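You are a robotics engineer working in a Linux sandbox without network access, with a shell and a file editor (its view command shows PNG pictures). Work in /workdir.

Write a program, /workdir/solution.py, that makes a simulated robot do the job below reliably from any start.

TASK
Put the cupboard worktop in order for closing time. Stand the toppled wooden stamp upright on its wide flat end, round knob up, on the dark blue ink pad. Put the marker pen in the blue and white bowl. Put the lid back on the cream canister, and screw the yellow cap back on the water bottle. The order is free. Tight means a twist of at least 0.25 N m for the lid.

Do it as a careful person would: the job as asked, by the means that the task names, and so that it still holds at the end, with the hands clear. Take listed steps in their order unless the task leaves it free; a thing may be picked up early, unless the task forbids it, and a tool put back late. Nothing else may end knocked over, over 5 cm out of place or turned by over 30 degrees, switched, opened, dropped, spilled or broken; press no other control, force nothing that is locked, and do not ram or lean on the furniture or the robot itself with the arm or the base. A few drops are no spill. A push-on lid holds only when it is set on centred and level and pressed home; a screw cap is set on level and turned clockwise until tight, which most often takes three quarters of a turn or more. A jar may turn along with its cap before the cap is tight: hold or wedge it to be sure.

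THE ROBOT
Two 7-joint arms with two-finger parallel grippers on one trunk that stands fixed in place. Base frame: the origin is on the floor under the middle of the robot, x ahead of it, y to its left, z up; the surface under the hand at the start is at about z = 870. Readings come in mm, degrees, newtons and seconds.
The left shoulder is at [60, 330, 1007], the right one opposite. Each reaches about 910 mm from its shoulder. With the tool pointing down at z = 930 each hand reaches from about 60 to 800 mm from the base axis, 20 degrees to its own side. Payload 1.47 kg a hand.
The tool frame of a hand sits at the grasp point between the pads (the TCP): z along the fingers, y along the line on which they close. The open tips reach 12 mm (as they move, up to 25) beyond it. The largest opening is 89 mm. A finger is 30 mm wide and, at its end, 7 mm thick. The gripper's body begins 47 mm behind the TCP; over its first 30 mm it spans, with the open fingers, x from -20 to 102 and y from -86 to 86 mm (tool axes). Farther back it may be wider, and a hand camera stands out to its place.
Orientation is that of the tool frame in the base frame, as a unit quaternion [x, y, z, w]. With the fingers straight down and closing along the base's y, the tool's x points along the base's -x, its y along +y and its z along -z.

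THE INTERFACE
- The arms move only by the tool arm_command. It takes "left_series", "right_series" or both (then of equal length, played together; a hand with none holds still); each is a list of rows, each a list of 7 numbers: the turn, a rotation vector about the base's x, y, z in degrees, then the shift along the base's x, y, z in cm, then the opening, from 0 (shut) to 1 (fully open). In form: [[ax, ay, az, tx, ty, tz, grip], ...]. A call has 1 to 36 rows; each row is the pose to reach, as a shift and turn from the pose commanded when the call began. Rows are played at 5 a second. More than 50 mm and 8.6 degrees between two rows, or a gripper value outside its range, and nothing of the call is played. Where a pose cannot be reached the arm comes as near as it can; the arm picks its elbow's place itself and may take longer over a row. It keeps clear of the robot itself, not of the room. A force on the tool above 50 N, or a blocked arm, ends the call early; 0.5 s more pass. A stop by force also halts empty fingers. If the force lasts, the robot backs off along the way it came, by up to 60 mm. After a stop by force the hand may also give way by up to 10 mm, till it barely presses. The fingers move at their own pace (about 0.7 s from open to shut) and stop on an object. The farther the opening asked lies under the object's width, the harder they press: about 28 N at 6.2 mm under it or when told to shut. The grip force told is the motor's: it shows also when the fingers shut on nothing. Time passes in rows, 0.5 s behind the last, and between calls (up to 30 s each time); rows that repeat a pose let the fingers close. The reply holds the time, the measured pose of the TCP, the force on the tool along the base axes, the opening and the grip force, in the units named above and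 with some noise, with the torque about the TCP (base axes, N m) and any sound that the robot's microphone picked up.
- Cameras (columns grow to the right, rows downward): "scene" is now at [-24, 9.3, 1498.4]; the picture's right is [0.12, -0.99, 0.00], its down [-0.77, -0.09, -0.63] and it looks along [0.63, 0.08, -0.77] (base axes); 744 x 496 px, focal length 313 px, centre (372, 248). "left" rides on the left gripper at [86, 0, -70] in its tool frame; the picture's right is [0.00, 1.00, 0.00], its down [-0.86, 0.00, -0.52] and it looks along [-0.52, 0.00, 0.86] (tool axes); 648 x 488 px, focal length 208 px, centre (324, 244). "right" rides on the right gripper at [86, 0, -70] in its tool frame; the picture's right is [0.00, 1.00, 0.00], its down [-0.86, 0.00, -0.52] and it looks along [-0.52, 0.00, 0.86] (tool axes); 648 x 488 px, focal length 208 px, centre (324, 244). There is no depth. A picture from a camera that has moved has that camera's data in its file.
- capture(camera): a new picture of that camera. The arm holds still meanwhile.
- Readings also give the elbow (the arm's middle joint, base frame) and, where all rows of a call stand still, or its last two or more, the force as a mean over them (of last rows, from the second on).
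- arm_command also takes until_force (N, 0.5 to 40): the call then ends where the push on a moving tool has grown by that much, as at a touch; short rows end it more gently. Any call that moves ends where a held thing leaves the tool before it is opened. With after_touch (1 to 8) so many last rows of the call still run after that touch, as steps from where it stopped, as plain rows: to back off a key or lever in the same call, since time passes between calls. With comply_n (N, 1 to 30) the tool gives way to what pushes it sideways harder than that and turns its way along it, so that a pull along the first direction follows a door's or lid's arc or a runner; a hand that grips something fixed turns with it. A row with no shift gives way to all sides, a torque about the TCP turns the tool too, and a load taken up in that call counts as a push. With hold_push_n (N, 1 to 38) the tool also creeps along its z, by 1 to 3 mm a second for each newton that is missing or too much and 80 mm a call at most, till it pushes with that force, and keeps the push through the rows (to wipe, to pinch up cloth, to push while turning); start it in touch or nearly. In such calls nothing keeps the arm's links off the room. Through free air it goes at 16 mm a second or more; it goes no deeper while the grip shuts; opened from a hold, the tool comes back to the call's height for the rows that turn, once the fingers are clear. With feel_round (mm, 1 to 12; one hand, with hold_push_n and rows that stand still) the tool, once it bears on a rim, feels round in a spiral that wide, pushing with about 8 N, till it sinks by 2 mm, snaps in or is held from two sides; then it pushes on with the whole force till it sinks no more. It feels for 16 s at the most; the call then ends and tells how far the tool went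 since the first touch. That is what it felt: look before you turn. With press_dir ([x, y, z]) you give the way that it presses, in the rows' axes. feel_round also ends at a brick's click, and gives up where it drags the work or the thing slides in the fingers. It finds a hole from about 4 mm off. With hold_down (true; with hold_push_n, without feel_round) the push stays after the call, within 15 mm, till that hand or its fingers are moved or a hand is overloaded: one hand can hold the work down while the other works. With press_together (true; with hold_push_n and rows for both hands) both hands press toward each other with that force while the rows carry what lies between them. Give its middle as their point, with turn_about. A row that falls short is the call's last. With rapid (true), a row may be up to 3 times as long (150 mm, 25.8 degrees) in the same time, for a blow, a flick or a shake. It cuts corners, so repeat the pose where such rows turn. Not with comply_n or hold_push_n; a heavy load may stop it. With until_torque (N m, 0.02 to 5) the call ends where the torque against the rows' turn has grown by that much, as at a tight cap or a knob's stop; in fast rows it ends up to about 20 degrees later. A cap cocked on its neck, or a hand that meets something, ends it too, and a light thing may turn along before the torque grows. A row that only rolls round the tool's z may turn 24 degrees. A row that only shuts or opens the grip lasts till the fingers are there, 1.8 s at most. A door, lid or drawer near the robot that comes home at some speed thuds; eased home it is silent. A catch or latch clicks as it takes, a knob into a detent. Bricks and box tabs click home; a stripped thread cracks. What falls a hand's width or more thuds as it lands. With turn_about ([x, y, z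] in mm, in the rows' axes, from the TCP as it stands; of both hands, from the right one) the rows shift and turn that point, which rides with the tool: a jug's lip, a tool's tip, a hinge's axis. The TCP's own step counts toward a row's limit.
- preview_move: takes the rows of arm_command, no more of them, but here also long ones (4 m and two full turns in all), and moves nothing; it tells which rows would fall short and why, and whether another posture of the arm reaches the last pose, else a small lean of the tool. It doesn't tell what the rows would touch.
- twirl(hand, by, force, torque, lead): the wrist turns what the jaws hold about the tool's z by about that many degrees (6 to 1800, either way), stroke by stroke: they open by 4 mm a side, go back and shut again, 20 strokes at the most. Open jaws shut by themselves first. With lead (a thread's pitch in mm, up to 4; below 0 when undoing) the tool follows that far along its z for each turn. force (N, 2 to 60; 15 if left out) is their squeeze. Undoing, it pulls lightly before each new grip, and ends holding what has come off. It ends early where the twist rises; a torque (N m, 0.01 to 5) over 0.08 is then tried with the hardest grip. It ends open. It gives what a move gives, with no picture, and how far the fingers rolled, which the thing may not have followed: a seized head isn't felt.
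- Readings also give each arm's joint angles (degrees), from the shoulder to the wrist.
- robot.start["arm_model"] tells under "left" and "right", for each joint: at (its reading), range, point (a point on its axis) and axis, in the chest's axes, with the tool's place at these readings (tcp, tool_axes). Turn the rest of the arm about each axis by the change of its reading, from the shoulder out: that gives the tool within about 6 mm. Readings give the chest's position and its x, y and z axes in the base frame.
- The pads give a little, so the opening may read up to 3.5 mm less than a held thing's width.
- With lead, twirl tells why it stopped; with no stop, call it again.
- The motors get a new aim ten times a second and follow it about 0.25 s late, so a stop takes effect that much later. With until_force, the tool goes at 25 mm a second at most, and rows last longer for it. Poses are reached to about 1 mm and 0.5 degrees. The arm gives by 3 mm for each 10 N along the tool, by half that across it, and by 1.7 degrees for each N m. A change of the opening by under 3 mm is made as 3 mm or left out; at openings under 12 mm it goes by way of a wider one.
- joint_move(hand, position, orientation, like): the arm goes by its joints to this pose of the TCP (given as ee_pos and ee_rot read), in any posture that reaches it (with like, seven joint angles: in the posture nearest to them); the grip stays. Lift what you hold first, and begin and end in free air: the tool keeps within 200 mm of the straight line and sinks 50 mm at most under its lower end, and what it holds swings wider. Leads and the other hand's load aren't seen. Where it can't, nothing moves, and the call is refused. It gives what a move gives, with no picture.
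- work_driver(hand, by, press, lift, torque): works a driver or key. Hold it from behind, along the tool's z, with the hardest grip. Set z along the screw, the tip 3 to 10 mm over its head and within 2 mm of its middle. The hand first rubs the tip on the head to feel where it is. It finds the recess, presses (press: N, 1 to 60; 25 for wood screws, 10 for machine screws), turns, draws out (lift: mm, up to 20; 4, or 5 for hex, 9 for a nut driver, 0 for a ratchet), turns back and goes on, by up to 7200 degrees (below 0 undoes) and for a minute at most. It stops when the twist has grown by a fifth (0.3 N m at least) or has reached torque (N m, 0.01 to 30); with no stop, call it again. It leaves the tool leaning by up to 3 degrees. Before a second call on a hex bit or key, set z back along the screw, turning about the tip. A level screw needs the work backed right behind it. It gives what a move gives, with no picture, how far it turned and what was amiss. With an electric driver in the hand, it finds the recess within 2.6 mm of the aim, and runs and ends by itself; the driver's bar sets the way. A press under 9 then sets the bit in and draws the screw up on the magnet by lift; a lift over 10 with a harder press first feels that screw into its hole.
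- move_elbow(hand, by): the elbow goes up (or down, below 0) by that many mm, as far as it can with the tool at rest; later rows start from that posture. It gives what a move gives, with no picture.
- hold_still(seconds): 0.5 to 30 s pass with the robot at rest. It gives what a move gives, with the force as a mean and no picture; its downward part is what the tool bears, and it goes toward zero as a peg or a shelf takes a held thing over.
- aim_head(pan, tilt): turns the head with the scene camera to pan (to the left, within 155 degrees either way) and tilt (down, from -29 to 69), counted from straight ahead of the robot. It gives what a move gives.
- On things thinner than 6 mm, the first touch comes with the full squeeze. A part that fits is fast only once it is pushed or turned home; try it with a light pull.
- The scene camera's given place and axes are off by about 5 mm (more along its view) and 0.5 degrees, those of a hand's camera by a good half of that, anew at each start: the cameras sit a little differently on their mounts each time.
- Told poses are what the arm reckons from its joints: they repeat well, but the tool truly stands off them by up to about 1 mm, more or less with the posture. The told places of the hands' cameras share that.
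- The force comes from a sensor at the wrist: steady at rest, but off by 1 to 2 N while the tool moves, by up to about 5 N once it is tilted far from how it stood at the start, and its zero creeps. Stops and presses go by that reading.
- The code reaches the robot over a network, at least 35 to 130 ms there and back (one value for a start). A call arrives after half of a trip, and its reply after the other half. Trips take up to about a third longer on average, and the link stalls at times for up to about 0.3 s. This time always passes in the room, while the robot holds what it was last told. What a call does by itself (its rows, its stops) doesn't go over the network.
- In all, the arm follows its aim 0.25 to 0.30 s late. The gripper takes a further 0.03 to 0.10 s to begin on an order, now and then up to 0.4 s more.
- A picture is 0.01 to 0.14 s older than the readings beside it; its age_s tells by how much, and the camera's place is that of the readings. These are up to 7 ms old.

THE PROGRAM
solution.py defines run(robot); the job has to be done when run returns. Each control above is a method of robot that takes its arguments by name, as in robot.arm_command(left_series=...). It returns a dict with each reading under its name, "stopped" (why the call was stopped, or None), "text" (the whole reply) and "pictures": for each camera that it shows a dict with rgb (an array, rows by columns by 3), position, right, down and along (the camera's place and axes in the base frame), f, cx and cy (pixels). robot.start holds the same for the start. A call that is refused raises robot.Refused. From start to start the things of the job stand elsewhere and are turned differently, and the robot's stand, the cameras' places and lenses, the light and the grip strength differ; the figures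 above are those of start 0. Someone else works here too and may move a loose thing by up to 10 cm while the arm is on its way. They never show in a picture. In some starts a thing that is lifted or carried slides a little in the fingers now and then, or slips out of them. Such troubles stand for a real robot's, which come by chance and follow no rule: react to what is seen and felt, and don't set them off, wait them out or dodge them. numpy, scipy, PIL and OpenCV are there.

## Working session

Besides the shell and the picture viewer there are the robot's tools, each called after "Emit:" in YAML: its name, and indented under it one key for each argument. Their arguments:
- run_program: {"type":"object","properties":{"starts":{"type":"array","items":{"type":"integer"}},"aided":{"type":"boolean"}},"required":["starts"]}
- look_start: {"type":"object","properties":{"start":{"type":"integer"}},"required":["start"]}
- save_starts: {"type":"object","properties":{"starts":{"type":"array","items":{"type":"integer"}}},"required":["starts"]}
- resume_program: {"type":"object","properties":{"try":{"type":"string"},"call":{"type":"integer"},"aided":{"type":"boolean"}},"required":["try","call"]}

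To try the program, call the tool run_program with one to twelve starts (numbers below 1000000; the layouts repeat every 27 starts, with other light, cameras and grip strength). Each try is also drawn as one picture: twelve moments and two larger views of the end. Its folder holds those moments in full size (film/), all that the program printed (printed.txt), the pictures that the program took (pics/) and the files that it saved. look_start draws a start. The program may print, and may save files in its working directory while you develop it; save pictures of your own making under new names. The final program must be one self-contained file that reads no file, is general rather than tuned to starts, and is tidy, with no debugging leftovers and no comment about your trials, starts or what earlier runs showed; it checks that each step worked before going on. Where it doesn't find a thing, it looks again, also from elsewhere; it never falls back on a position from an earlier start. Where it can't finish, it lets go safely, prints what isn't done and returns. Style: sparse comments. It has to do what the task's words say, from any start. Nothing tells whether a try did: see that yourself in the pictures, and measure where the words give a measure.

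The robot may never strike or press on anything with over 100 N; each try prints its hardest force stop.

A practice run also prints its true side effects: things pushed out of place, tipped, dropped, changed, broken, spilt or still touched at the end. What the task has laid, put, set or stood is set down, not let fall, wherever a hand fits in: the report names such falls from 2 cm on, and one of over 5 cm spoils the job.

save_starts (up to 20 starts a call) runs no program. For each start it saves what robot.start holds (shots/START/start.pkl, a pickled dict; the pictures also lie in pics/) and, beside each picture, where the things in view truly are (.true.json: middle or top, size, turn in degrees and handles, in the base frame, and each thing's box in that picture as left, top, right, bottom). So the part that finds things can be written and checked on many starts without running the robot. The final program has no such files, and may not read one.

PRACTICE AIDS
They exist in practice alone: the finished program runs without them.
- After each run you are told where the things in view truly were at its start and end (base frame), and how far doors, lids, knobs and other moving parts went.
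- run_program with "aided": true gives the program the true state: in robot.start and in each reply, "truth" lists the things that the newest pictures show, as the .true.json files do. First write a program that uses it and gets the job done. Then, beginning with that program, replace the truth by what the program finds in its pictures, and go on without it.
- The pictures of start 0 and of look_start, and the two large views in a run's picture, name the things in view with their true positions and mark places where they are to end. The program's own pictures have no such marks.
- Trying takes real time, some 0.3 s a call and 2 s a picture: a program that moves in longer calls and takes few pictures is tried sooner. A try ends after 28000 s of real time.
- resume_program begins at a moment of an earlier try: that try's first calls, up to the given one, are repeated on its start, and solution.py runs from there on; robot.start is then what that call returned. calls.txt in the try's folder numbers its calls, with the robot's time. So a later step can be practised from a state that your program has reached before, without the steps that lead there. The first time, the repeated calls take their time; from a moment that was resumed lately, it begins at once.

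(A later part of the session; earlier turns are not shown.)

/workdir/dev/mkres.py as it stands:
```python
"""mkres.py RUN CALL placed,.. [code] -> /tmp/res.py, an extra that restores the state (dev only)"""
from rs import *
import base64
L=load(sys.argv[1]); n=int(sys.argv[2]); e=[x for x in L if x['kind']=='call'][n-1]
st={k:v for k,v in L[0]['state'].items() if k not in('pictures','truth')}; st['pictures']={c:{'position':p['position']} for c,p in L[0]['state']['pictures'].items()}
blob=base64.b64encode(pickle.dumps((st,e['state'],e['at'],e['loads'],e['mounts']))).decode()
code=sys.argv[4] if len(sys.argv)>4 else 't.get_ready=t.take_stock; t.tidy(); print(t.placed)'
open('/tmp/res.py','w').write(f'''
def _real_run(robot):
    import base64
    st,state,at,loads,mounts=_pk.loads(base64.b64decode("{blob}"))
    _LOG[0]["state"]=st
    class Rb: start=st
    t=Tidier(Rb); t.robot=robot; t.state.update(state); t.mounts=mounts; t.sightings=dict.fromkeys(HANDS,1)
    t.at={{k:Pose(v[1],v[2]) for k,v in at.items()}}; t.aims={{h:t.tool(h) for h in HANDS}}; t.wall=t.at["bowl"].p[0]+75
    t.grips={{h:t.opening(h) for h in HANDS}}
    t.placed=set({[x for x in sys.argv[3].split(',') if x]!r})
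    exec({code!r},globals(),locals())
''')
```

```bash
cd /workdir; ls; ls dev src runs | head -150; python3 dev/lv.py runs/050_start402 t 25 80
```

```text
dev
pics
runs
shots
solution.py
src
start0
dev:
ba.py
base.py
build.sh
capfp.py
carve.py
cc.py
chk.py
cs.py
cu.py
cv.py
dish.py
dish2.py
e1.py
e2.py
e3.py
ed.py
ehead.py
ends.py
fake.py
fg.py
flip.py
geo.py
hollow.py
hollow2.py
ht.py
ht.sh
kin.py
lay.py
log.py
lq.py
lv.py
mkcases.py
mkres.py
mkres2.py
ml.py
ml2.py
mont.py
mv.py
ortho.py
pb.py
pc.py
pp.sh
pr.py
pt.py
pv.py
rc.py
rect.py
rf.py
rg.py
ring.py
rl.py
rs.py
sl.py
slides.py
slides2.py
st.py
summ.py
sv.py
tl.sh
unused.py
vl.py
vt.py
x1.py
x2.py
x3.py
x4.py
x5.py

runs:
003_start0
004_start0
005_start0
006_start0
007_start0
008_start0
008_start21
008_start5
008_start8
009_start0
010_start0
011_start0
012_start0
013_start0
013_start8
014_start0
015_start0
015_start2
015_start3
015_start8
016_start0
017_start0
018_start0
019_start0
019_start2
019_start3
019_start8
020_start1
020_start11
020_start12
020_start13
020_start14
020_start24
020_start26
020_start8
021_start1
021_start11
021_start12
021_start13
021_start14
021_start4
021_start6
021_start7
022_start12
023_start12
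024_start1
024_start13
024_start4
025_start1
025_start13
025_start4
026_start10
026_start15
026_start16
026_start17
026_start18
026_start19
026_start20
026_start22
026_start23
026_start25
026_start5
026_start9
027_start100
027_start101
027_start102
027_start103
027_start104
027_start105
027_start106
027_start107
027_start108
027_start109
027_start110
027_start111
028_start101
028_start107
028_start108
028_start110
029_start110
 25 t 249.3 arm_com r [744.0, -220.0, 946.8] F[0.5, 0.2, -0.7] op2.7   
 26 t 250.9 arm_com r [743.9, -219.6, 981.7] F[0.3, 0.1, -1.0] op2.7   
 27 t   0.0 capture right  
      load [ 8.1 53.3 15.7] [41.7 54.6 66.9] upturned lid [ 712.9 -207.5  925.4] lean 149.1 
   > put_down right
 28 t 256.6 arm_com r [568.8, -154.9, 980.9] F[0.5, -0.4, -1.2] op2.3   
 29 t   0.0 capture right  
 30 t   0.0 capture scene  
 31 t 257.9 arm_com r [568.9, -154.7, 962.3] F[0.4, 0.0, -1.0] op2.3   
 32 t 260.7 arm_com r [568.4, -154.5, 917.6] F[0.2, -0.1, -0.8] op2.3 until_force=5  
 33 t 262.8 arm_com r [569.4, -154.4, 909.6] F[0.4, 0.2, 0.2] op2.3 until_force=4 stopped in row 7 (right hand): the force on the tool changed by as much as was asked; the  
 34 t 263.9 arm_com r [568.3, -154.6, 909.1] F[0.1, -0.3, -0.6] op20.1   
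 35 t 265.9 arm_com r [595.6, -203.4, 929.3] F[0.4, 0.2, 0.0] op20.1   
   > take_stock
   > park left
   > park right
 36 t 268.2 arm_com r [527.0, -219.7, 1215.1] F[0.3, -0.1, -0.5] op20.1   
 37 t 272.1 joint_m r [419.7, -420.4, 1270.0] F[0.2, -0.1, 0.0] op20.1   
 38 t 273.3 arm_com r [419.8, -420.4, 1270.0] F[0.3, 0.0, -0.2] op88.9   
 39 t   0.0 capture scene  
 40 t   0.0 capture left  
 41 t   0.0 capture right  
 42 t 276.2 arm_com l [416.8, 134.0, 1269.3] F[-0.2, 0.0, 0.4] op88.5   
 43 t 277.4 arm_com l [434.5, 124.8, 1224.6] F[-0.2, 0.2, 0.4] op88.5   
 44 t   0.0 capture left  
   > park left
 45 t 278.7 arm_com l [416.7, 135.3, 1269.6] F[-0.2, 0.1, 0.1] op88.5   
 46 t 280.9 arm_com l [420.0, 421.7, 1269.6] F[0.0, 0.2, 0.3] op88.5   
 47 t 285.4 arm_com r [435.0, -175.9, 1270.1] F[0.1, -0.2, -0.2] op88.9   
 48 t 286.6 arm_com r [434.2, -176.5, 1224.4] F[0.1, -0.2, -0.2] op88.9   
 49 t   0.0 capture right  
   > park right
 50 t 288.0 arm_com r [434.4, -176.4, 1269.4] F[-0.1, -0.2, 0.1] op88.9   
 51 t 292.2 arm_com r [420.2, -419.9, 1270.2] F[0.1, -0.1, -0.4] op88.9   
   > park left
   > park right
 52 t   0.0 [cpu 5] capture scene  
 53 t   0.0 capture left  
 54 t   0.0 capture right  
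   > lid_canister
   > take lid
   > approach right lid
 55 t 301.0 [cpu 2] arm_com r [435.6, -186.1, 1270.0] F[0.1, -0.3, -0.2] op45.6   
 56 t   0.0 capture right  
 57 t   0.0 capture scene  
 58 t 305.0 arm_com r [641.0, -107.4, 987.1] F[0.2, -0.2, -0.3] op45.6   
 59 t   0.0 capture right  
      located lid [ 643.3 -107.5  892. ] err [ 0.3 -0.5  0. ]
   > close_on right lid 20.5
 60 t 306.1 arm_com r [643.1, -107.9, 987.7] F[0.3, -0.3, -0.2] op45.6   
 61 t 310.3 arm_com r [643.1, -107.8, 922.6] F[0.2, -0.2, -0.3] op45.6 until_force=4  
 62 t 311.9 arm_com r [643.1, -107.8, 922.8] F[0.2, -0.2, -0.3] op21.3   
 63 t 313.2 arm_com r [642.9, -107.6, 958.0] F[0.3, -0.2, -0.2] op0.0  stopped in row 5 (right hand): the held thing left the tool; the commanded pose is now the 
      TROUBLE take the lid slipped out of the fingers
      TROUBLE lid_canister the lid slipped out of the fingers
```

```bash
cd /workdir; wc -l src/*; cat dev/mkres2.py; cat /tmp/res.py; tail -30 runs/050_start402/printed.txt | cut -c1-250; ls runs/050_start402/pics | tail
```

```text
  113 src/10_head.py
  136 src/20_things.py
  252 src/30_vision.py
  146 src/40_arm.py
  187 src/45_plan.py
  261 src/48_tasks.py
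  354 src/50_worker.py
  427 src/60_jobs.py
 1876 total
"""mkres2.py RUN CALL placed,.. drop,.. [code] -> /tmp/res.py; the arms' state comes from robot.start (dev only)"""
import sys,subprocess
code='t.state.update({k:v for k,v in robot.start.items() if k!="pictures"}); t.aims={h:t.tool(h) for h in HANDS}; t.grips={h:t.opening(h) for h in HANDS}; t.setbacks=1\n'
code+=''.join(f't.at.pop({n!r},0)\n' for n in sys.argv[4].split(',') if n)
code+=sys.argv[5] if len(sys.argv)>5 else 't.get_ready=t.take_stock; t.tidy(); print(t.placed)'
subprocess.run(['python3','dev/mkres.py',*sys.argv[1:4],code])

def _real_run(robot):
    import base64
    st,state,at,loads,mounts=_pk.loads(base64.b64decode("gASVbRkAAAAAAAAofZQojAdzdG9wcGVklE6MBHRleHSUWLYCAAB0aW1lOiAwLjAKbGVmdF9lZV9wb3M6IFszMTEuMiwgNzYuOCwgMTI4OS45XQpsZWZ0X2VlX3JvdDogWzAuMCwgMS4wLCAwLjAsIDAuMF0KbGVmdF9mb3JjZTogWzAuMCwgMC4wLCAwLjBdCmxlZnRfd3Jpc3RfdG9ycXVlOiBbMC4wLCAwLjAsIDAuMF0KbGVmdF9vcGVuaW5nOiA4OC45CmxlZnRfZmluZ2VyX2ZvcmNlOiAwLjEKbGVmdF9qb2ludCBhbmdsZXM6IFszOS43LCAtNi44LCA0LjcsIDY4LjEsIDAuNiwgMTE4LjcsIC0xMzUuM10KbGVmdF9lbGJvdzogWzcwLjAsIDMxNS45LCAxMzA0LjFdCnJpZ2h0X2VlX3BvczogWzI2MS4zLCAtMTg2LjEsIDEzMjEuM10KcmlnaHRfZWVfcm90OiBbMC4wLCAxLjAsIDAuMCwgMC4wXQpyaWdodF9mb3JjZTogWzAuMCwgMC4wLCAwLjBdCnJpZ2h0X3dyaXN0X3RvcnF1ZTogWzAuMCwgMC4wLCAwLjBdCnJpZ2h0X29wZW5pbmc6IDg4LjkKcmlnaHRfZmluZ2VyX2ZvcmNlOiAwLjEKcmlnaHRfam9pbnQgYW5nbGVzOiBbNTcuOCwgLTIxLjYsIC0xMi4wLCA3My40LCAtNS41LCAxMjcuNSwgLTEzNi43XQpyaWdodF9lbGJvdzogWzM3LjEsIC0zODYuMCwgMTI5OC4wXQpjaGVzdCBwb3NpdGlvbjogWzAuMSwgMC4xLCAxMDA3LjFdCmNoZXN0IGF4ZXM6IFtbMS4wLCAwLjAsIDAuMF0sIFswLjAsIDEuMCwgMC4wXSwgWzAuMCwgMC4wLCAxLjBdXQpoZWFkIHBhbiwgdGlsdDogWy01LjksIDQ1LjVdlIwEdGltZZRHAAAAAAAAAACMC2xlZnRfZWVfcG9zlF2UKEdAc3MzMzMzM0dAUzMzMzMzM0dAlCeZmZmZmmWMC2xlZnRfZWVfcm90lF2UKEcAAAAAAAAAAEc/8AAAAAAAAEcAAAAAAAAAAEcAAAAAAAAAAGWMCmxlZnRfZm9yY2WUXZQoRwAAAAAAAAAARwAAAAAAAAAARwAAAAAAAAAAZYwRbGVmdF93cmlzdF90b3JxdWWUXZQoRwAAAAAAAAAARwAAAAAAAAAARwAAAAAAAAAAZYwMbGVmdF9vcGVuaW5nlEdAVjmZmZmZmowRbGVmdF9maW5nZXJfZm9yY2WURz+5mZmZmZmajBFsZWZ0X2pvaW50IGFuZ2xlc5RdlChHQEPZmZmZmZpHwBszMzMzMzNHQBLMzMzMzM1HQFEGZmZmZmZHP+MzMzMzMzNHQF2szMzMzM1HwGDpmZmZmZpljApsZWZ0X2VsYm93lF2UKEdAUYAAAAAAAEdAc75mZmZmZkdAlGBmZmZmZmWMDHJpZ2h0X2VlX3Bvc5RdlChHQHBUzMzMzM1HwGdDMzMzMzNHQJSlMzMzMzNljAxyaWdodF9lZV9yb3SUXZQoRwAAAAAAAAAARz/wAAAAAAAARwAAAAAAAAAARwAAAAAAAAAAZYwLcmlnaHRfZm9yY2WUXZQoRwAAAAAAAAAARwAAAAAAAAAARwAAAAAAAAAAZYwScml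naHRfd3Jpc3RfdG9ycXVllF2UKEcAAAAAAAAAAEcAAAAAAAAAAEcAAAAAAAAAAGWMDXJpZ2h0X29wZW5pbmeUR0BWOZmZmZmajBJyaWdodF9maW5nZXJfZm9yY2WURz+5mZmZmZmajBJyaWdodF9qb2ludCBhbmdsZXOUXZQoR0BM5mZmZmZmR8A1mZmZmZmaR8AoAAAAAAAAR0BSWZmZmZmaR8AWAAAAAAAAR0Bf4AAAAAAAR8BhFmZmZmZmZYwLcmlnaHRfZWxib3eUXZQoR0BCjMzMzMzNR8B4IAAAAAAAR0CUSAAAAAAAZYwOY2hlc3QgcG9zaXRpb26UXZQoRz+5mZmZmZmaRz+5mZmZmZmaR0CPeMzMzMzNZYwKY2hlc3QgYXhlc5RdlChdlChHP/AAAAAAAABHAAAAAAAAAABHAAAAAAAAAABlXZQoRwAAAAAAAAAARz/wAAAAAAAARwAAAAAAAAAAZV2UKEcAAAAAAAAAAEcAAAAAAAAAAEc/8AAAAAAAAGVljA5oZWFkIHBhbiwgdGlsdJRdlChHwBeZmZmZmZpHQEbAAAAAAABljAlhcm1fbW9kZWyUfZQojARsZWZ0lH2UKIwCYXSUXZQoR0BD1cKPXCj2R8AbR64UeuFIR0AS1wo9cKPXR0BRBcKPXCj2Rz/jhR64UeuFR0BdrMzMzMzNR8Bg6uFHrhR7ZYwFcmFuZ2WUXZQoXZQoR8Bl4AAAAAAAR0Bl4AAAAAAAZV2UKEfAXQAAAAAAAEdAXYAAAAAAAGVdlChHwGXgAAAAAABHQGXgAAAAAABlXZQoR8AIAAAAAAAAR0BmoAAAAAAAZV2UKEfAZeAAAAAAAEdAZeAAAAAAAGVdlChHwFfAAAAAAABHQGZAAAAAAABlXZQoR8Bl4AAAAAAAR0Bl4AAAAAAAZWWMBXBvaW50lF2UKF2UKEdATgAAAAAAAEdAdKAAAAAAAEcAAAAAAAAAAGVdlChHQE4AAAAAAABHQHSgAAAAAABHAAAAAAAAAABlXZQoR0BAmZmZmZmaR0B2AzMzMzMzR0ByLmZmZmZmZV2UKEdAUZmZmZmZmkdAc7szMzMzM0dAcpGZmZmZmmVdlChHQHARmZmZmZpHQGBDMzMzMzNHQICMzMzMzM1lXZQoR0BwEZmZmZmaR0BgQzMzMzMzR0CAjMzMzMzNZV2UKEdAc3MzMzMzM0dAUzMzMzMzM0dAewmZmZmZmmVljARheGlzlF2UKF2UKEcAAAAAAAAAAEcAAAAAAAAAAEe/8AAAAAAAAGVdlChHP+RtxdY4hllHP+ihYeT3Zf5HAAAAAAAAAABlXZQoRz+3Zf2K2rn1R7+zbi6xxDLKR7/vxdY4hllLZV2UKEc/5l41P3ztkUc/5uFHrhR64Uc/hBIFvAGjbmVdlChHv+P2/SH/LklHP+O6XjU/fO5Hv969PDYRNAVlXZQoRz/mfIS13MY/Rz/mxJul41P4Rz86NuLrHEMtZV2UKEe/Ojbi6xxDLUe/Kjbi6xxDLUc/8AAAAAAAAGVljAZzbGlkZXOUXZQoiYmJiYmJiWWMA3RjcJRdlChHQHNzMzMzMzNHQFMzMzMzMzNHQHGszMzMzM1ljAl0b29sX2F4ZXOUXZQoXZQoR7/wAAAAAAAAR78zqSowVTJhR786NuLrHEMtZV2UKEe/M6kqMFUyYUc/8AAAAAAAAEc/Kjbi6xxDLWVdlChHPzo24uscQy1HPyo24uscQy1Hv/AAAAAAAABlZXWMBXJpZ2h0lH2UKGguXZQoR0BM5mZmZmZmR8A1jMzMzMzNR8AoD1wo9cKPR0BSXMzMzMzNR8AWHrhR64UfR0Bf4euFHrhSR8BhF64UeuFIZWgwXZQoXZQoR8Bl4AAAAAAAR0Bl4AAAAAAAZV2UKEfAXQAAAAAAAEdAXYAAAAAAAGVdlChHwGXgAAAAAABHQGXgAAAAAABlXZQoR8AIAAAAAAAAR0BmoAAAAAAAZV2UKEfAZeAAAAAAAEdAZeAAAAAAAGVdlChHwFfAAAAAAABHQGZAAAAAAABlXZQoR8Bl4AAAAAAAR0Bl4AAAAAAAZWVoOV2UKF2UKEdATgAAAAAAAEfAdKAAAAAAAEcAAAAAAAAAAGVdlChHQE4AAAAAAABHwHSgAAAAAABHAAAAAAAAAABlXZQoR0AEzMzMzMzNR8B6UZmZmZmaR0BxCAAAAAAAZV2UKEdAQqZmZmZmZkfAeCgAAAAAAEdAcjZmZmZmZmVdlChHQGnGZmZmZmZHwG3GZmZmZmZHQIGJmZmZmZplXZQoR0BpxmZmZmZmR8BtxmZmZmZmR0CBiZmZmZmaZV2UKEdAcFmZmZmZmkfAZ0MzMzMzM0dAfQMzMzMzM2VlaEJdlChdlChHAAAAAAAAAAB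HAAAAAAAAAABHP/AAAAAAAABlXZQoR7/rFBIFvAGjRz/hDYRNATqTRwAAAAAAAAAAZV2UKEe/yQ/5ckdFOUe/0+QlruYx+Uc/7cNhE0BOpWVdlChHv+ctdzGPxQVHP+XtKIznA7BHP7OVgQYk3S9lXZQoRz/ifvnbItDlRz/hXp4bCJoCRz/jf2K2rn1WZV2UKEe/5ekP+XJHRUc/51JUYKpkw0c/Kjbi6xxDLWVdlChHAAAAAAAAAABHPyo24uscQy1Hv/AAAAAAAABlZWhLXZQoiYmJiYmJiWVoTV2UKEdAcFgAAAAAAEfAZ0MzMzMzM0dAc6gAAAAAAGVoT12UKF2UKEe/8AAAAAAAAEc/RvAGjbi6x0cAAAAAAAAAAGVdlChHP0bwBo24usdHP/AAAAAAAABHPyo24uscQy1lXZQoRwAAAAAAAAAARz8qNuLrHEMtR7/wAAAAAAAAZWV1dYwIcGljdHVyZXOUfZQojAVzY2VuZZR9lIwIcG9zaXRpb26UjBZudW1weS5fY29yZS5tdWx0aWFycmF5lIwMX3JlY29uc3RydWN0lJOUjAVudW1weZSMB25kYXJyYXmUk5RLAIWUQwFilIeUUpQoSwFLA4WUaH2MBWR0eXBllJOUjAJmOJSJiIeUUpQoSwOMATyUTk5OSv////9K/////0sAdJRiiUMYAAAAAAAAM8AAAAAAAAAhwDMzMzMzh5dAlHSUYnNoVH2UaHlofGh/SwCFlGiBh5RSlChLAUsDhZRoiYlDGJqZmZmZ+WVAzczMzMxMZ8BmZmZmZr6VQJR0lGJzaCx9lGh5aHxof0sAhZRogYeUUpQoSwFLA4WUaImJQxjNzMzMzDxsQJqZmZmZOVNAAAAAAAA+lUCUdJRic3V1fZQoaAVdlChHQHpIAAAAAABHQHpDMzMzMzNHQJPYZmZmZmZlaAddlChHP+Y1P3ztkWhHP+Y1P3ztkWhHv8Em6XjU/fRHP8FHrhR64UhlaAldlChHAAAAAAAAAABHP8mZmZmZmZpHP7mZmZmZmZplaAtdlChHv5R64UeuFHtHAAAAAAAAAABHAAAAAAAAAABlaA1HQFYgAAAAAABoDkcAAAAAAAAAAGgPXZQoR8A7AAAAAAAAR7/0zMzMzMzNR8AAzMzMzMzNR0BRAAAAAAAAR0A2zMzMzMzNR0BekzMzMzMzR0BR7MzMzMzNZWgRXZQoR0BZBmZmZmZmR0B2EAAAAAAAR0CUVAAAAAAAZWgTXZQoR0B6bMzMzMzNR8BzlMzMzMzNR0CQUzMzMzMzZWgVXZQoRz/rtkWhysCDR7/f752yLQ5WRz9wYk3S8an8R794k3S8an76ZWgXXZQoR7+5mZmZmZmaR7/gAAAAAAAAR7/2ZmZmZmZmZWgZXZQoR7+keuFHrhR7Rz+uuFHrhR64RwAAAAAAAAAAZWgbR0A05mZmZmZmaBxHQDwzMzMzMzNoHV2UKEfAETMzMzMzM0fAN0zMzMzMzUdAFmZmZmZmZkdAX8AAAAAAAEdABMzMzMzMzUdAUuAAAAAAAEdATgzMzMzMzWVoH12UKEfAH5mZmZmZmkfAc/5mZmZmZkdAlETMzMzMzWWMD2xlZnRfbWVhbiBmb3JjZZRdlChHv7mZmZmZmZpHP8hR64UeuFJHP7mZmZmZmZpljBByaWdodF9tZWFuIGZvcmNllF2UKEc/seuFHrhR7Ee/rrhR64UeuEe/qZmZmZmZmmWMLmxlZnQgam9pbnRzIGFsbG93IGEgdHVybiBhYm91dCB0aGUgdG9vbCdzIHogb2aUXZQoR0BuAAAAAAAAR8BZAAAAAAAAZYwvcmlnaHQgam9pbnRzIGFsbG93IGEgdHVybiBhYm91dCB0aGUgdG9vbCdzIHogb2aUXZQoR0BmgAAAAAAAR8BzYAAAAAAAZXV9lCiMCGNhbmlzdGVylIwEcG9zZZRofGh/SwCFlGiBh5RSlChLAUsDhZRoiYlDGPWAWV00cnpAaHWalkSVc8AAAAAAADCLQJR0lGJofGh/SwCFlGiBh5RSlChLAUsDSwOGlGiJiUNIAAAAAAAA8D8AAAAAAAAAAAAAAAAAAAAAAAAAAAAAAAAAAAAAAADwPwAAAAAAAAAAAAAAAAAAAAAAAAAAAAAAAAAAAAAAAPA/lHSUYoeUjARib3dslGizaHxof0sAhZRogYeUUpQoSwFLA4WUaImJQxiyatxqEwCJQNlm6bWh2T7AAAAAAAAwi0CUdJRiaHxof0sAhZRogYeUUpQoSwFLA0sDhpRoiYlDSAAAAAAAAPA/AAAAAAAAAAAAAAAAAAAAAAAAAAAAAAAAAAAAAAAA8D8AAAAAAAAAAAAAAAAAAAAAAAAAAAAAAAAAAAAAAADwP5R0lGKHlIw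DcGFklGizaHxof0sAhZRogYeUUpQoSwFLA4WUaImJQxhIYIlMumd5QHJE3kMRLFRAAAAAAAAwi0CUdJRiaHxof0sAhZRogYeUUpQoSwFLA0sDhpRoiYlDSPzt/nJrPuo/YkQw5mVP4r8AAAAAAAAAAGJEMOZlT+I/++3+cms+6j8AAAAAAAAAAAAAAAAAAAAAAAAAAAAAAAAAAAAAAADwP5R0lGKHlIwEcm9sbJRos2h8aH9LAIWUaIGHlFKUKEsBSwOFlGiJiUMYFoYS60v1gEBzGyfxcY9xQAAAAAAAMItAlHSUYmh8aH9LAIWUaIGHlFKUKEsBSwNLA4aUaImJQ0jTFG8zYG1QPw86JfL+/++/AAAAAAAAAAAPOiXy/v/vP9sUbzNgbVA/AAAAAAAAAAAAAAAAAAAAAAAAAAAAAAAAAAAAAAAA8D+UdJRih5SMBXNwcmF5lGizaHxof0sAhZRogYeUUpQoSwFLA4WUaImJQxg0ltYMASaJQNHB0s2EM15AAAAAAAAwi0CUdJRiaHxof0sAhZRogYeUUpQoSwFLA0sDhpRoiYlDSNqImAWeUpk/TH9eqX797z8AAAAAAAAAAEx/Xql+/e+/24iYBZ5SmT8AAAAAAAAAAAAAAAAAAAAAAAAAAAAAAAD////////vP5R0lGKHlIwGYm90dGxllGizaHxof0sAhZRogYeUUpQoSwFLA4WUaImJQxhJs7/ULzaDQKUe4S+HFEZAAAAAAAAwi0CUdJRiaHxof0sAhZRogYeUUpQoSwFLA0sDhpRoiYlDSAAAAAAAAPA/d9ZIDpUqk7wAAAAAAAAAAHfWSA6VKpM8AAAAAAAA8D8AAAAAAAAAAAAAAAAAAAAAAAAAAAAAAAAAAAAAAADwP5R0lGKHlIwFc3RhbXCUaLNofGh/SwCFlGiBh5RSlChLAUsDhZRoiYlDGHbXDYk1hnxAD4P5mycncUAAAAAAALCLQJR0lGJofGh/SwCFlGiBh5RSlChLAUsDSwOGlGiJiUNIjJ5uXPZHyT/Is+WEoF6vPMiz5YSgXu+/yLPlhKBe77+Mnm5c9keJPIyeblz2R8m/AAAAAAAAAAAAAAAAAADwPwAAAAAAALA8lHSUYoeUjANwZW6UaLNofGh/SwCFlGiBh5RSlChLAUsDhZRoiYlDGGoef+oyJnlAxBTS2tflZcAAAAAAAHiLQJR0lGJofGh/SwCFlGiBh5RSlChLAUsDSwOGlGiJiUNIioPJKLQi779KRtAg6ozNPwAAAAAAAAAASkbQIOqMzb+Kg8kotCLvvwAAAAAAAAAAAAAAAAAAAAAAAAAAAAAAAAAAAAAAAPA/lHSUYoeUjANjYXCUaLNofGh/SwCFlGiBh5RSlChLAUsDhZRoiYlDGN6WTYb1N4NA/gdq7092RkAAAAAAAMSQQJR0lGJofGh/SwCFlGiBh5RSlChLAUsDSwOGlGiJiUNIAAAAAAAA8D8AAAAAAAAAAAAAAAAAAAAAAAAAAAAAAAAAAAAAAADwPwAAAAAAAAAAAAAAAAAAAAAAAAAAAAAAAAAAAAAAAPA/lHSUYoeUdX2UjAVyaWdodJQojARsb2FklIwDbGlklGizaHxof0sAhZRogYeUUpQoSwFLA4WUaImJQxgAPK9hhGDWPwB/xs5t6+w/oOlc3qG4SkCUdJRiaHxof0sAhZRogYeUUpQoSwFLA0sDhpRoiYlDSNv3+zpTDOA/i7r6NVKv67/rbkKw4DFkPz0lDcxsruu/V4DDPiYM4L/vxXJEziiOv9MnBnnRn4w/NHc5CPWDdT+ob6A3Fv/vv5R0lGKHlEdANOZmZmZmZnSUc32UKIwFc2NlbmWUaHxof0sAhZRogYeUUpQoSwFLBoWUaImJQzAzdaROuGjav0MWJqIjEvq/NqOD0hh8/j+JG5paSczGPw25cxLrkM2/+cOtSJpalL+UdJRijARsZWZ0lGh8aH9LAIWUaIGHlFKUKEsBSwaFlGiJiUMwP+L9mOYr87885Jd0ZCnuP5QLy/ZqWuC/HneMsQuvo7/KnAXdrDKbv9mGQG6vna8/lHSUYmoyAQAAaHxof0sAhZRogYeUUpQoSwFLBoWUaImJQzD2wz+prEX1P5dwQ/hX2QbAypb8oP6KAsDRJ872v+6wP5a0fDbc+bA/hZ6EBTacoz+UdJRidXSULg=="))
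    _LOG[0]["state"]=st
    class Rb: start=st
    t=Tidier(Rb); t.robot=robot; t.state.update(state); t.mounts=mounts; t.sightings=dict.fromkeys(HANDS,1)
    t.at={k:Pose(v[1],v[2]) for k,v in at.items()}; t.aims={h:t.tool(h) for h in HANDS}; t.wall=t.at["bowl"].p[0]+75
    t.grips={h:t.opening(h) for h in HANDS}
    t.placed=set(['cap'])
    exec('t.state.update({k:v for k,v in robot.start.items() if k!="pictures"}); t.aims={h:t.tool(h) for h in HANDS}; t.grips={h:t.opening(h) for h in HANDS}; t.setbacks=1\nt.at.pop(\'lid\',0)\nt.take_stock(); print(list(t.at)); t.finish(DISH); print(list(t.at)); t.finish("lid"); print(t.placed)',globals(),locals())
['canister', 'bowl', 'pad', 'roll', 'spray', 'bottle', 'stamp', 'pen', 'cap', 'upturned lid']
The lid lies upside down and is turned over first.
['canister', 'bowl', 'pad', 'roll', 'spray', 'bottle', 'stamp', 'pen', 'cap', 'lid']
h:t.opening(h) for h in HANDS}; t.setbacks=1\nt.at.pop(\'lid\',0)\nt.take_stock(); print(list(t.at)); t.finish(DISH); print(list(t.at)); t.finish("lid"); print(t.placed)',globals(),locals())
    ~~~~^^^^^^^^^^^^^^^^^^^^^^^^^^^^^^^^^^^^^^^^^^^^^^^^^^^^^^^^^^^^^^^^^^^^^^^^^^^^^^^^^^^^^^^^^^^^^^^^^^^^^^^^^^^^^^^^^^^^^^^^^^^^^^^^^^^^^^^^^^^^^^^^^^^^^^^^^^^^^^^^^^^^^^^^^^^^^^^^^^^^^^^^^^^^^^^^^^^^^^^^^^^^^^^^^^^^^^^^^^^^^^^^^^^^^^^^^^^^^^^^^^
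  File "<string>", line 3, in <module>
  File "solution.py", line 1818, in finish
    job[name]()
    ~~~~~~~~~^^
  File "solution.py", line 1901, in outer
    return inner(self, *a, **k)
  File "solution.py", line 1738, in lid_canister
    hand = self.take("lid", [taking_lid], lidding)
  File "solution.py", line 1901, in outer
    return inner(self, *a, **k)
  File "solution.py", line 1542, in take
    self.move(hand, self.tool(hand).shifted(EZ * 35), 10)
    ~~~~~~~~~^^^^^^^^^^^^^^^^^^^^^^^^^^^^^^^^^^^^^^^^^^^^
  File "solution.py", line 1186, in move
    stopped = self.play(hand, steps, **({"until_force": feel} if feel else {}))["stopped"]
              ~~~~~~~~~^^^^^^^^^^^^^^^^^^^^^^^^^^^^^^^^^^^^^^^^^^^^^^^^^^^^^^^^
  File "solution.py", line 1170, in play
    self.check_load(hand)
    ~~~~~~~~~~~~~~~^^^^^^
  File "solution.py", line 1208, in check_load
    raise Trouble(f"the {load.name} slipped out of the fingers")
<run_path>.Trouble: the lid slipped out of the fingers

168_left.json
168_left.png
169_right.json
169_right.png
171_right.json
171_right.png
172_scene.json
172_scene.png
174_right.json
174_right.png
```

```bash
cd /workdir; cat src/*job* 2>/dev/null | head -700; ls src
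```

```text
# ---------------------------------------------------------------- the jobs

class Tidier(Worker):
    def arrive(self, way, opening):
        """Follows a plan to its end; False if it has to be made anew, as when a look on the way shows a change."""
        if not self.set_out(way, opening):
            self.park(way.hand)
            return False
        if self.refresh([self.past_loads(self.look(camera)) for camera in (way.hand, "scene")]):
            return False
        self.move(way.hand, way.lead[-1], 24)
        return True

    def approach(self, hand, name, make_task, choose=None):
        """Goes to the start of a route aimed at a thing, watching for changes; returns the route as seen from there."""
        for _ in range(5):
            task = make_task()
            way = choose() if choose else self.plan(hand, task)
            if way is None:
                raise Trouble(f"no free way to the {name}")
            if not self.arrive(way, task.opening):
                continue
            planned, view = self.at[name], self.look(hand, name)
            if hand in self.loads:
                self.measure_load(hand, view)
            if any(load.name == name for load in self.loads.values()):
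                pose, quality = self.fitted(name, planned, [self.past_loads(view)])
                trust = 0.0 if quality < 0.2 else 0.4 if apart(pose.p, planned.p) < 4 else 1.0
                self.at[name] = planned.shifted(trust * (pose.p - planned.p))
            else:
                self.locate(name, [self.past_loads(view)])
            task = make_task()
            route = task.route(way.key)
            gap, reach = extremes(self.arms[hand], self.room(hand), task, [route])
            if gap[0] > 0 and reach[0] < 647 and not differs(name, planned, self.at[name], 12):
                return route
        raise Trouble(f"the hand could not be set over the {name}")

    def confirm(self, hand, name, tolerance):
        """Makes sure that a thing has not moved while the hand came down to it."""
        expected = self.at[name]
        self.locate(name, [self.past_loads(self.look(hand, name))], 0.24)
        if apart(expected.p, self.at[name].p) > tolerance:
            raise Trouble(f"the {name} has moved")

    def close_on(self, hand, name, route, width):
        (before, grasp), opening = route[:2], self.grips[hand]
        self.move(hand, before, 15)
        blocked = self.move(hand, grasp, 4, feel=4) and np.linalg.norm(self.tool(hand).p - grasp.p) > 4
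        if not blocked:
            self.settle(hand, grasp)
            self.spread(hand, 0)
        if blocked or abs(self.opening(hand) - width) > min(max(4, width / 8), 0.6 * width):
            self.spread(hand, opening)
            self.move(hand, before, 10)
            raise Trouble(f"the fingers did not get round the {name}")
        self.loads[hand] = Load(name, self.tool(hand).inverse() @ self.at[name], self.opening(hand), self.at[name])

    def let_go(self, hand, slack):
        self.at[self.loads[hand].name] = self.held(hand)
        self.spread(hand, min(self.loads.pop(hand).width + slack, SPAN))

    def best_pick(self, hand, name, grasping, placing):
        """A plan to take a thing in such a way that it can then be put in its place."""
        task, best = grasping(self.at), None
        for _ in range(8):
            pick = self.plan(hand, task)
            if pick is None or (best and pick.cost > best.cost - 20):
                break
            load = Load(name, task.route(pick.key)[-1].inverse() @ self.at[name], task.width, self.at[name])
            place = plan(hand, self.arms[hand], self.room(hand, [name]), placing(self.at, load), pick.final, load.width)
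            if place:
                best = cheapest([best, pick._replace(cost=pick.cost + place.cost)])
            task = without(task, pick.key)
        return best

    def take(self, name, graspings, placing, hands=HANDS):
        picks = [(self.best_pick(hand, name, grasping, placing), grasping) for hand in hands for grasping in graspings]
        pick, grasping = min(picks, key=lambda item: item[0].cost if item[0] else np.inf)
        if pick is None:
            raise NoWay(f"neither hand can bring the {name} to its place")
        hand, ready = pick.hand, [pick]
        route = self.approach(hand, name, lambda: grasping(self.at),
                              lambda: ready.pop() if ready else self.best_pick(hand, name, grasping, placing))
        self.close_on(hand, name, route, grasping(self.at).width)
        del self.at[name]
        self.move(hand, self.tool(hand).shifted(EZ * 35), 10)
        self.measure_load(hand, self.look(hand))
        return hand

    def bring(self, hand, placing, target):
        return self.approach(hand, target, lambda: placing(self.at, self.loads[hand]))

    def bottle_shifts(self, hand):
        """Shifts that leave room to turn the cap with this hand, the least first."""
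        bottle, room = self.at["bottle"], Room(self.at)
        turns = np.array([pointing_down(yaw) for yaw in ROUND])
        for draw, swerve in [(0, 0), *product((35, 70, 110, 160, 210, 260, 310), (0, -15, 15, -35, 35, -70, 70))]:
            shift = draw * heading(bearing(self.arms[hand].points[0] - bottle.p) + swerve)
            path = np.linspace(bottle.p, bottle.p + shift, 12)
            lifts = [lift for lift in (4, 22, 66) if room.gap(path + EZ * (lift + 40), 43, ["bottle"]).min() > 0
                     and room.gap(path[:, None] + lathe([(BOTTLE_R, lift)], 12), 2, ["bottle"]).min() > 0]
            landing = room.gap(path[-1] + lathe([(BOTTLE_R, 5), (0, 5)], 12), 8, ["bottle"]).min()
            sweep = hand_gap(room, Task([], None, 46, 46, ("bottle",)), np.tile(path[-1] + EZ * 230, (24, 1)), turns)
            if sweep.min() > 0 and not draw:
                yield shift
            elif sweep.min() > 0 and lifts and landing > 0 and WORKTOP[0] + 70 < path[-1, 0] and abs(path[-1, 1]) < 330:
                yield shift + EZ * lifts[0]

    def choose_capping(self):
        """Which hand caps, from where the other holds the bottle, how it shifts it, and whether it goes first."""
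        options, cap = [], Load("cap", Pose(EZ * CAP_GRASP, DOWN), 2 * CAP_R)
        trials = [(np.linalg.norm(s[:2]) / 3 + s[2] / 2 + 20 * s.any(), hand, s)
                  for hand in HANDS for s in self.bottle_shifts(hand)]
        for effort, hand, shift in sorted(trials, key=lambda trial: trial[0]):
            if options and min(option[0] for option in options) < 60 + effort:
                break
            for way in np.arange(0, 141, 20) * SIDE[hand]:
                hold = self.plan(OTHER[hand], holding_bottle(self.at, way, shift))
                if hold is None:
                    continue
                arm, room = self.arms[hand], self.room(hand, other=hold.final)
                room.things["bottle"] = self.at["bottle"].shifted(shift * [1, 1, 0])
                top = plan(hand, arm, room, capping(room.things, cap))
                first = top and plan(hand, arm, room, taking_cap(self.at), self.joints(hand))
                pick = first or (top and self.plan(hand, taking_cap(self.at)))
                if pick:
                    cost = hold.cost + top.cost + pick.cost + effort + (0 if first else 45)
                    options.append((cost, hand, way, shift, bool(first)))
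        if not options:
            raise NoWay("the hands cannot get at the cap and the bottle together")
        return min(options, key=lambda option: option[0])[1:]

    def shift_bottle(self, hand, shift):
        if np.linalg.norm(shift[:2]) > 5:
            start = self.tool(hand)
            up, across, down = (start.shifted(step) for step in hop(shift))
            self.move(hand, up, 6)
            self.move(hand, across, 8)
            self.move(hand, down.shifted(-EZ * 3), 3, feel=3)
            self.note("bottle", self.at["bottle"].shifted(shift * [1, 1, 0]))

    def hold_bottle(self, hand, way, shift):
        route = self.approach(hand, "bottle", lambda: holding_bottle(self.at, way, shift))
        self.move(hand, route[0], 15)
        if self.move(hand, route[1], 5, feel=4):
            raise Trouble("the fingers met something over the bottle")
        self.confirm(hand, "bottle", 6)
        self.close_on(hand, "bottle", route[1:], BOTTLE_WAIST)
        self.bottle_lift = shift[2]
        self.shift_bottle(hand, shift)

    def release_bottle(self, hand):
        self.shift_bottle(hand, at_height(self.loads[hand].source.p - self.held(hand).p, self.bottle_lift))
        self.let_go(hand, SPAN)
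        self.at["bottle"] = self.at["bottle"].upright(TOP)
        self.move(hand, backed(self.tool(hand), 10).shifted(EZ * 130), 12)

    def lower(self, hand, over):
        """Lowers the load by way of a pose till it touches, and returns the height of its foot over the worktop."""
        if not self.move(hand, over, 5, feel=5):
            self.settle(hand, over)
            if not self.move(hand, over.shifted(-EZ * 40), 2, feel=4):
                raise Trouble(f"nothing was felt under the {self.loads[hand].name}")
        return self.height(hand)

    def height(self, hand):
        return self.held(hand).p[2] - TOP

    def twirl(self, hand, **arguments):
        reply = self.call("twirl", hand=hand, **arguments)
        self.aims[hand] = self.tool(hand)
        return reply["stopped"] or "", reply.get("fingers rolled", 0.0)

    def cap_is_over_neck(self, hand):
        """Tells by the cap's height; a push may have slid it up between the pads, but not down."""
        view = self.look(hand, "bottle")
        poses, quality = fit({"cap": self.held(hand)}, [view], (0.5, 0.5, 6, 0, 0, 0), reaches=(8, 4, 3, 2))
        if quality["cap"] > 0.3 and poses["cap"].p[2] > self.held(hand).p[2]:
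            self.loads[hand] = self.loads[hand]._replace(grasp=self.tool(hand).inverse() @ poses["cap"])
        return CAP_SEAT - 3 < self.height(hand) < BOTTLE_H - 4

    def set_cap_on(self, hand):
        self.lower(hand, self.bring(hand, capping, "bottle")[1])
        for width in (4, 6):
            if self.cap_is_over_neck(hand):
                return
            self.stand(hand, 10, hold_push_n=8, feel_round=width)
            self.stand(hand, 5, hold_push_n=2)
        if not self.cap_is_over_neck(hand):
            raise Trouble("the cap does not go over the neck")

    def screw_cap(self, hand):
        load = self.loads.pop(hand)
        if load.grasp.p[2] < CAP_GRASP - 2:
            # Pads that reach below the cap would clamp the neck's ring.
            self.spread(hand, 44)
            self.move(hand, self.tool(hand).shifted(EZ * (CAP_GRASP - load.grasp.p[2])), 4)
            load = load._replace(grasp=Pose(at_height(load.grasp.p, CAP_GRASP), load.grasp.R))
        stopped, rolled = self.twirl(hand, by=900, force=15, torque=0.35, lead=3)
        # A cap that is cocked on the thread jams long before it is down.
        if "torque asked for" in stopped and rolled > 150:
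            self.at["cap"] = self.at["bottle"].shifted(EZ * CAP_SEAT)
            self.placed.add("cap")
        else:
            self.twirl(hand, by=-900, force=25, lead=-3)
            self.spread(hand, 0)
            if self.opening(hand) > load.width - 4:
                self.loads[hand] = load
        if hand not in self.loads:
            self.spread(hand, 46)
            self.lift(hand, 35)
        if "cap" not in self.placed:
            raise Trouble("the cap did not screw down tight")

    def cap_is_upturned(self):
        """Looks from close by whether the cap shows a darker band all round within its rim."""
        way = cheapest(self.plan(hand, taking_cap(self.at)) for hand in HANDS)
        if way is None:
            raise NoWay("there is no room over the cap")
        self.approach(way.hand, "cap", lambda: taking_cap(self.at))
        view = self.look(way.hand)
        rings = self.at["cap"](lathe([(r, CAP_H) for r in (*range(6, 12), *np.arange(12, 15, 0.5))], 24))
        band, rim = 2 - sample(view.layers["black"], view.pixels(rings)).reshape(2, 6, 24)
        self.park(way.hand)
        return np.median(band.min(0) / rim.max(0)) < 0.72

    def turn_cap_over(self):
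        """Tips the cap onto its edge, and from there on to its open side."""
        way = cheapest(self.plan(hand, tipping_cap(self.at)) for hand in HANDS)
        if way is None:
            raise NoWay("there is no room to turn the cap over")
        _, lying, raised, halfway, tipped = self.approach(way.hand, "cap", lambda: tipping_cap(self.at))
        place = self.at["cap"]
        for grasp in (lying, lying.shifted(EZ * (CAP_R - CAP_H / 2))):
            self.close_on(way.hand, "cap", [raised, grasp], 2 * CAP_R)
            for pose in (raised, halfway, tipped):
                self.move(way.hand, pose, 10)
            self.let_go(way.hand, 12)
            self.at["cap"] = place
            self.move(way.hand, halfway, 16)
        self.take_stock()
        if self.cap_is_upturned():
            raise Trouble("the cap is still upside down")

    def cap_bottle(self):
        if self.setbacks and self.cap_is_upturned():
            print("The cap lies upside down and is turned over first.")
            self.turn_cap_over()
        hand, way, shift, hold_first = self.choose_capping()
        holder = OTHER[hand]
        if hold_first:
            self.hold_bottle(holder, way, shift)
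        self.take("cap", [taking_cap], capping, [hand])
        if not hold_first:
            self.park(hand)
            self.hold_bottle(holder, way, shift)
        self.set_cap_on(hand)
        self.screw_cap(hand)
        self.park(hand)
        self.release_bottle(holder)

    def press_lid(self, hand):
        """Presses on the knob with shut fingers, and returns the lid's height under the push."""
        reach = LID_H + tip_depth(0)
        touch = Pose(self.at["lid"].p + EZ * reach, pointing_down(bearing(-self.tool(hand).R[:, 0])))
        self.spread(hand, 0)
        self.move(hand, touch.shifted(EZ * 14), 10)
        if not self.move(hand, touch.shifted(-EZ * 8), 2, feel=4):
            raise Trouble("the lid's knob was not felt")
        self.stand(hand, 12, hold_push_n=22)
        height = self.tool(hand).p[2] - reach - TOP
        self.move(hand, touch.shifted(EZ * 40), 8)
        return height

    def turn_lid_over(self):
        print("The lid lies upside down and is turned over first.")
        hand = self.take(DISH, [partial(taking_skirt, tips=[64])], partial(leaning_lid, spots=self.spots))
        self.put_down(hand, leaning_lid)
        self.take_stock()

    def lid_canister(self):
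        hand = self.take("lid", [taking_lid], lidding)
        self.sounds = ""
        if self.lower(hand, self.bring(hand, lidding, "canister")[1]) > LID_SEAT + 8:
            self.stand(hand, 10, hold_push_n=10, feel_round=6)
            self.stand(hand, 5, hold_push_n=2)
        if self.height(hand) > LID_SEAT + 8:
            raise Trouble("the lid does not go over the rim")
        self.let_go(hand, 20)
        self.at["lid"] = self.at["lid"].upright(TOP + LID_SEAT)
        self.move(hand, self.tool(hand).shifted(EZ * 55), 12)
        self.locate("lid", [self.look(hand, "lid")])
        if apart(self.at["lid"].p, self.at["canister"].p) > 8:
            raise Trouble("the lid is not on the canister")
        height = self.press_lid(hand)
        if self.sounds.rfind("snap") <= self.sounds.rfind("pop") and height > LID_SEAT + 1.5:
            raise Trouble("the lid did not snap home")
        self.placed.add("lid")

    def pen_shows(self, hand):
        """Whether the pen's black ends show in the bowl."""
        view = self.look(hand)
        hollow = lattice(np.arange(-64, 65, 2), np.arange(-64, 65, 2), [BOWL_H - 8])
        hollow = view.pixels(self.at["bowl"](hollow[np.hypot(*hollow.T[:2]) < 64]))
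        return np.sum(sample(view.layers["dark"] * view.free, hollow) > 0.8) > 20

    def put_pen_away(self):
        hand = self.take("pen", [taking_pen], dropping_off_pen)
        over, release, away = self.bring(hand, dropping_off_pen, "bowl")
        self.move(hand, over, 15)
        if self.move(hand, release, 3, feel=3) and self.tool(hand).p[2] > release.p[2] + 12:
            raise Trouble("the pen met something over the bowl")
        self.confirm(hand, "bowl", 14)
        self.let_go(hand, 17)
        self.move(hand, away, 10)
        if not self.pen_shows(hand):
            self.lift(hand, 80)
            self.spread(hand, SPAN)
            if not self.pen_shows(hand):
                del self.at["pen"]
                raise Trouble("the pen is not in the bowl")
        self.placed.add("pen")

    def stamp_stands(self):
        foot = "stamp" in self.at and self.at["pad"].inverse() @ self.at["stamp"]
        return foot and foot.lean < 12 and np.hypot(*foot.p[:2]) < 18

    def stand_stamp(self):
        if not self.stamp_stands():
            hand = self.take("stamp", [taking_knob, taking_foot], standing_stamp)
            over, release, _ = self.bring(hand, standing_stamp, "pad")
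            self.move(hand, over, 15)
            if self.lower(hand, release.shifted(EZ * 10)) > PAD_H + 14:
                raise Trouble("the stamp met something over the pad")
            self.let_go(hand, 17)
            self.move(hand, backed(self.tool(hand), 60), 8)
            self.park(hand)
            del self.at["stamp"]
            self.take_stock()
            if not self.stamp_stands():
                raise Trouble("the stamp does not stand on the pad")
        self.placed.add("stamp")

    def put_down(self, hand, placing=laying_out):
        for _ in range(4):
            task = placing(self.at, self.loads[hand], self.spots)
            way = self.plan(hand, task)
            if way is None:
                self.park(hand)
            elif self.arrive(way, task.opening):
                break
        else:
            raise Trouble(f"there is no place to set the {self.loads[hand].name} down")
        self.lower(hand, task.route(way.key)[1])
        self.let_go(hand, 17)
        self.move(hand, backed(self.tool(hand), 60), 10)

    def finish(self, name):
        job = {"cap": self.cap_bottle, "lid": self.lid_canister, DISH: self.turn_lid_over,
               "pen": self.put_pen_away, "stamp": self.stand_stamp}
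        try:
            job[name]()
        except NoWay:
            if self.loads:
                raise
            print(f"The {name} is laid out in a clear place first.")
            self.put_down(self.take(name, any_holds(name, self.at[name]), partial(laying_out, spots=self.spots)))
            self.take_stock()
            job[name]()
        self.refresh(self.overview())

    def recover(self):
        """Frees both hands, sets down what is still held and takes stock anew."""
        for hand in sorted(HANDS, key=lambda h: abs(self.tool(h).R[2, 2]), reverse=True):
            if hand in self.loads and self.loads[hand].name == "bottle":
                self.release_bottle(hand)
            elif hand in self.loads and hand not in self.parked:
                self.lift(hand, 40)
            # A load stays low unless the other arm needs the room.
            if hand not in self.loads or OTHER[hand] not in self.parked:
                self.park(hand)
        for hand in list(self.loads):
            self.put_down(hand)
        self.take_stock()

    def give_up(self, hand):
        """Sets down whatever the hand holds on what is below it, and draws the hand back."""
        if hand in self.loads and self.move(hand, self.tool(hand).shifted(-EZ * (self.height(hand) + 20)), 5, feel=4):
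            self.let_go(hand, 28)
            self.lift(hand, 130)
        self.park(hand)

    def attempt(self, step, *arguments):
        try:
            step(*arguments)
        except Trouble as trouble:
            print(f"Trouble: {trouble}.")
            self.setbacks += 1
            return False
        return True

    def regroup(self):
        if not any(self.attempt(self.recover) for _ in range(3)):
            for hand in HANDS:
                self.attempt(self.give_up, hand)
            return self.attempt(self.recover)
        return True

    def tidy(self):
        if not (self.attempt(self.get_ready) or self.regroup()):
            return
        for name in [name for repeats in (2, 3, 3) for name in HOMES for _ in range(repeats)]:
            thing = DISH if name == "lid" and DISH in self.at else name
            if name not in self.placed and thing in self.at and HOMES[name] in self.at:
                if not (self.attempt(self.finish, thing) or self.regroup()):
                    return
            if "stamp" in self.placed and not self.stamp_stands():
                self.placed.remove("stamp")


def run(robot):
    tidier = Tidier(robot)
    tidier.tidy()
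    for name, wanted in WANTED.items():
        if name not in tidier.placed:
            print(f"Not done: the {name} is not {wanted}.")
10_head.py
20_things.py
30_vision.py
40_arm.py
45_plan.py
48_tasks.py
50_worker.py
60_jobs.py
```

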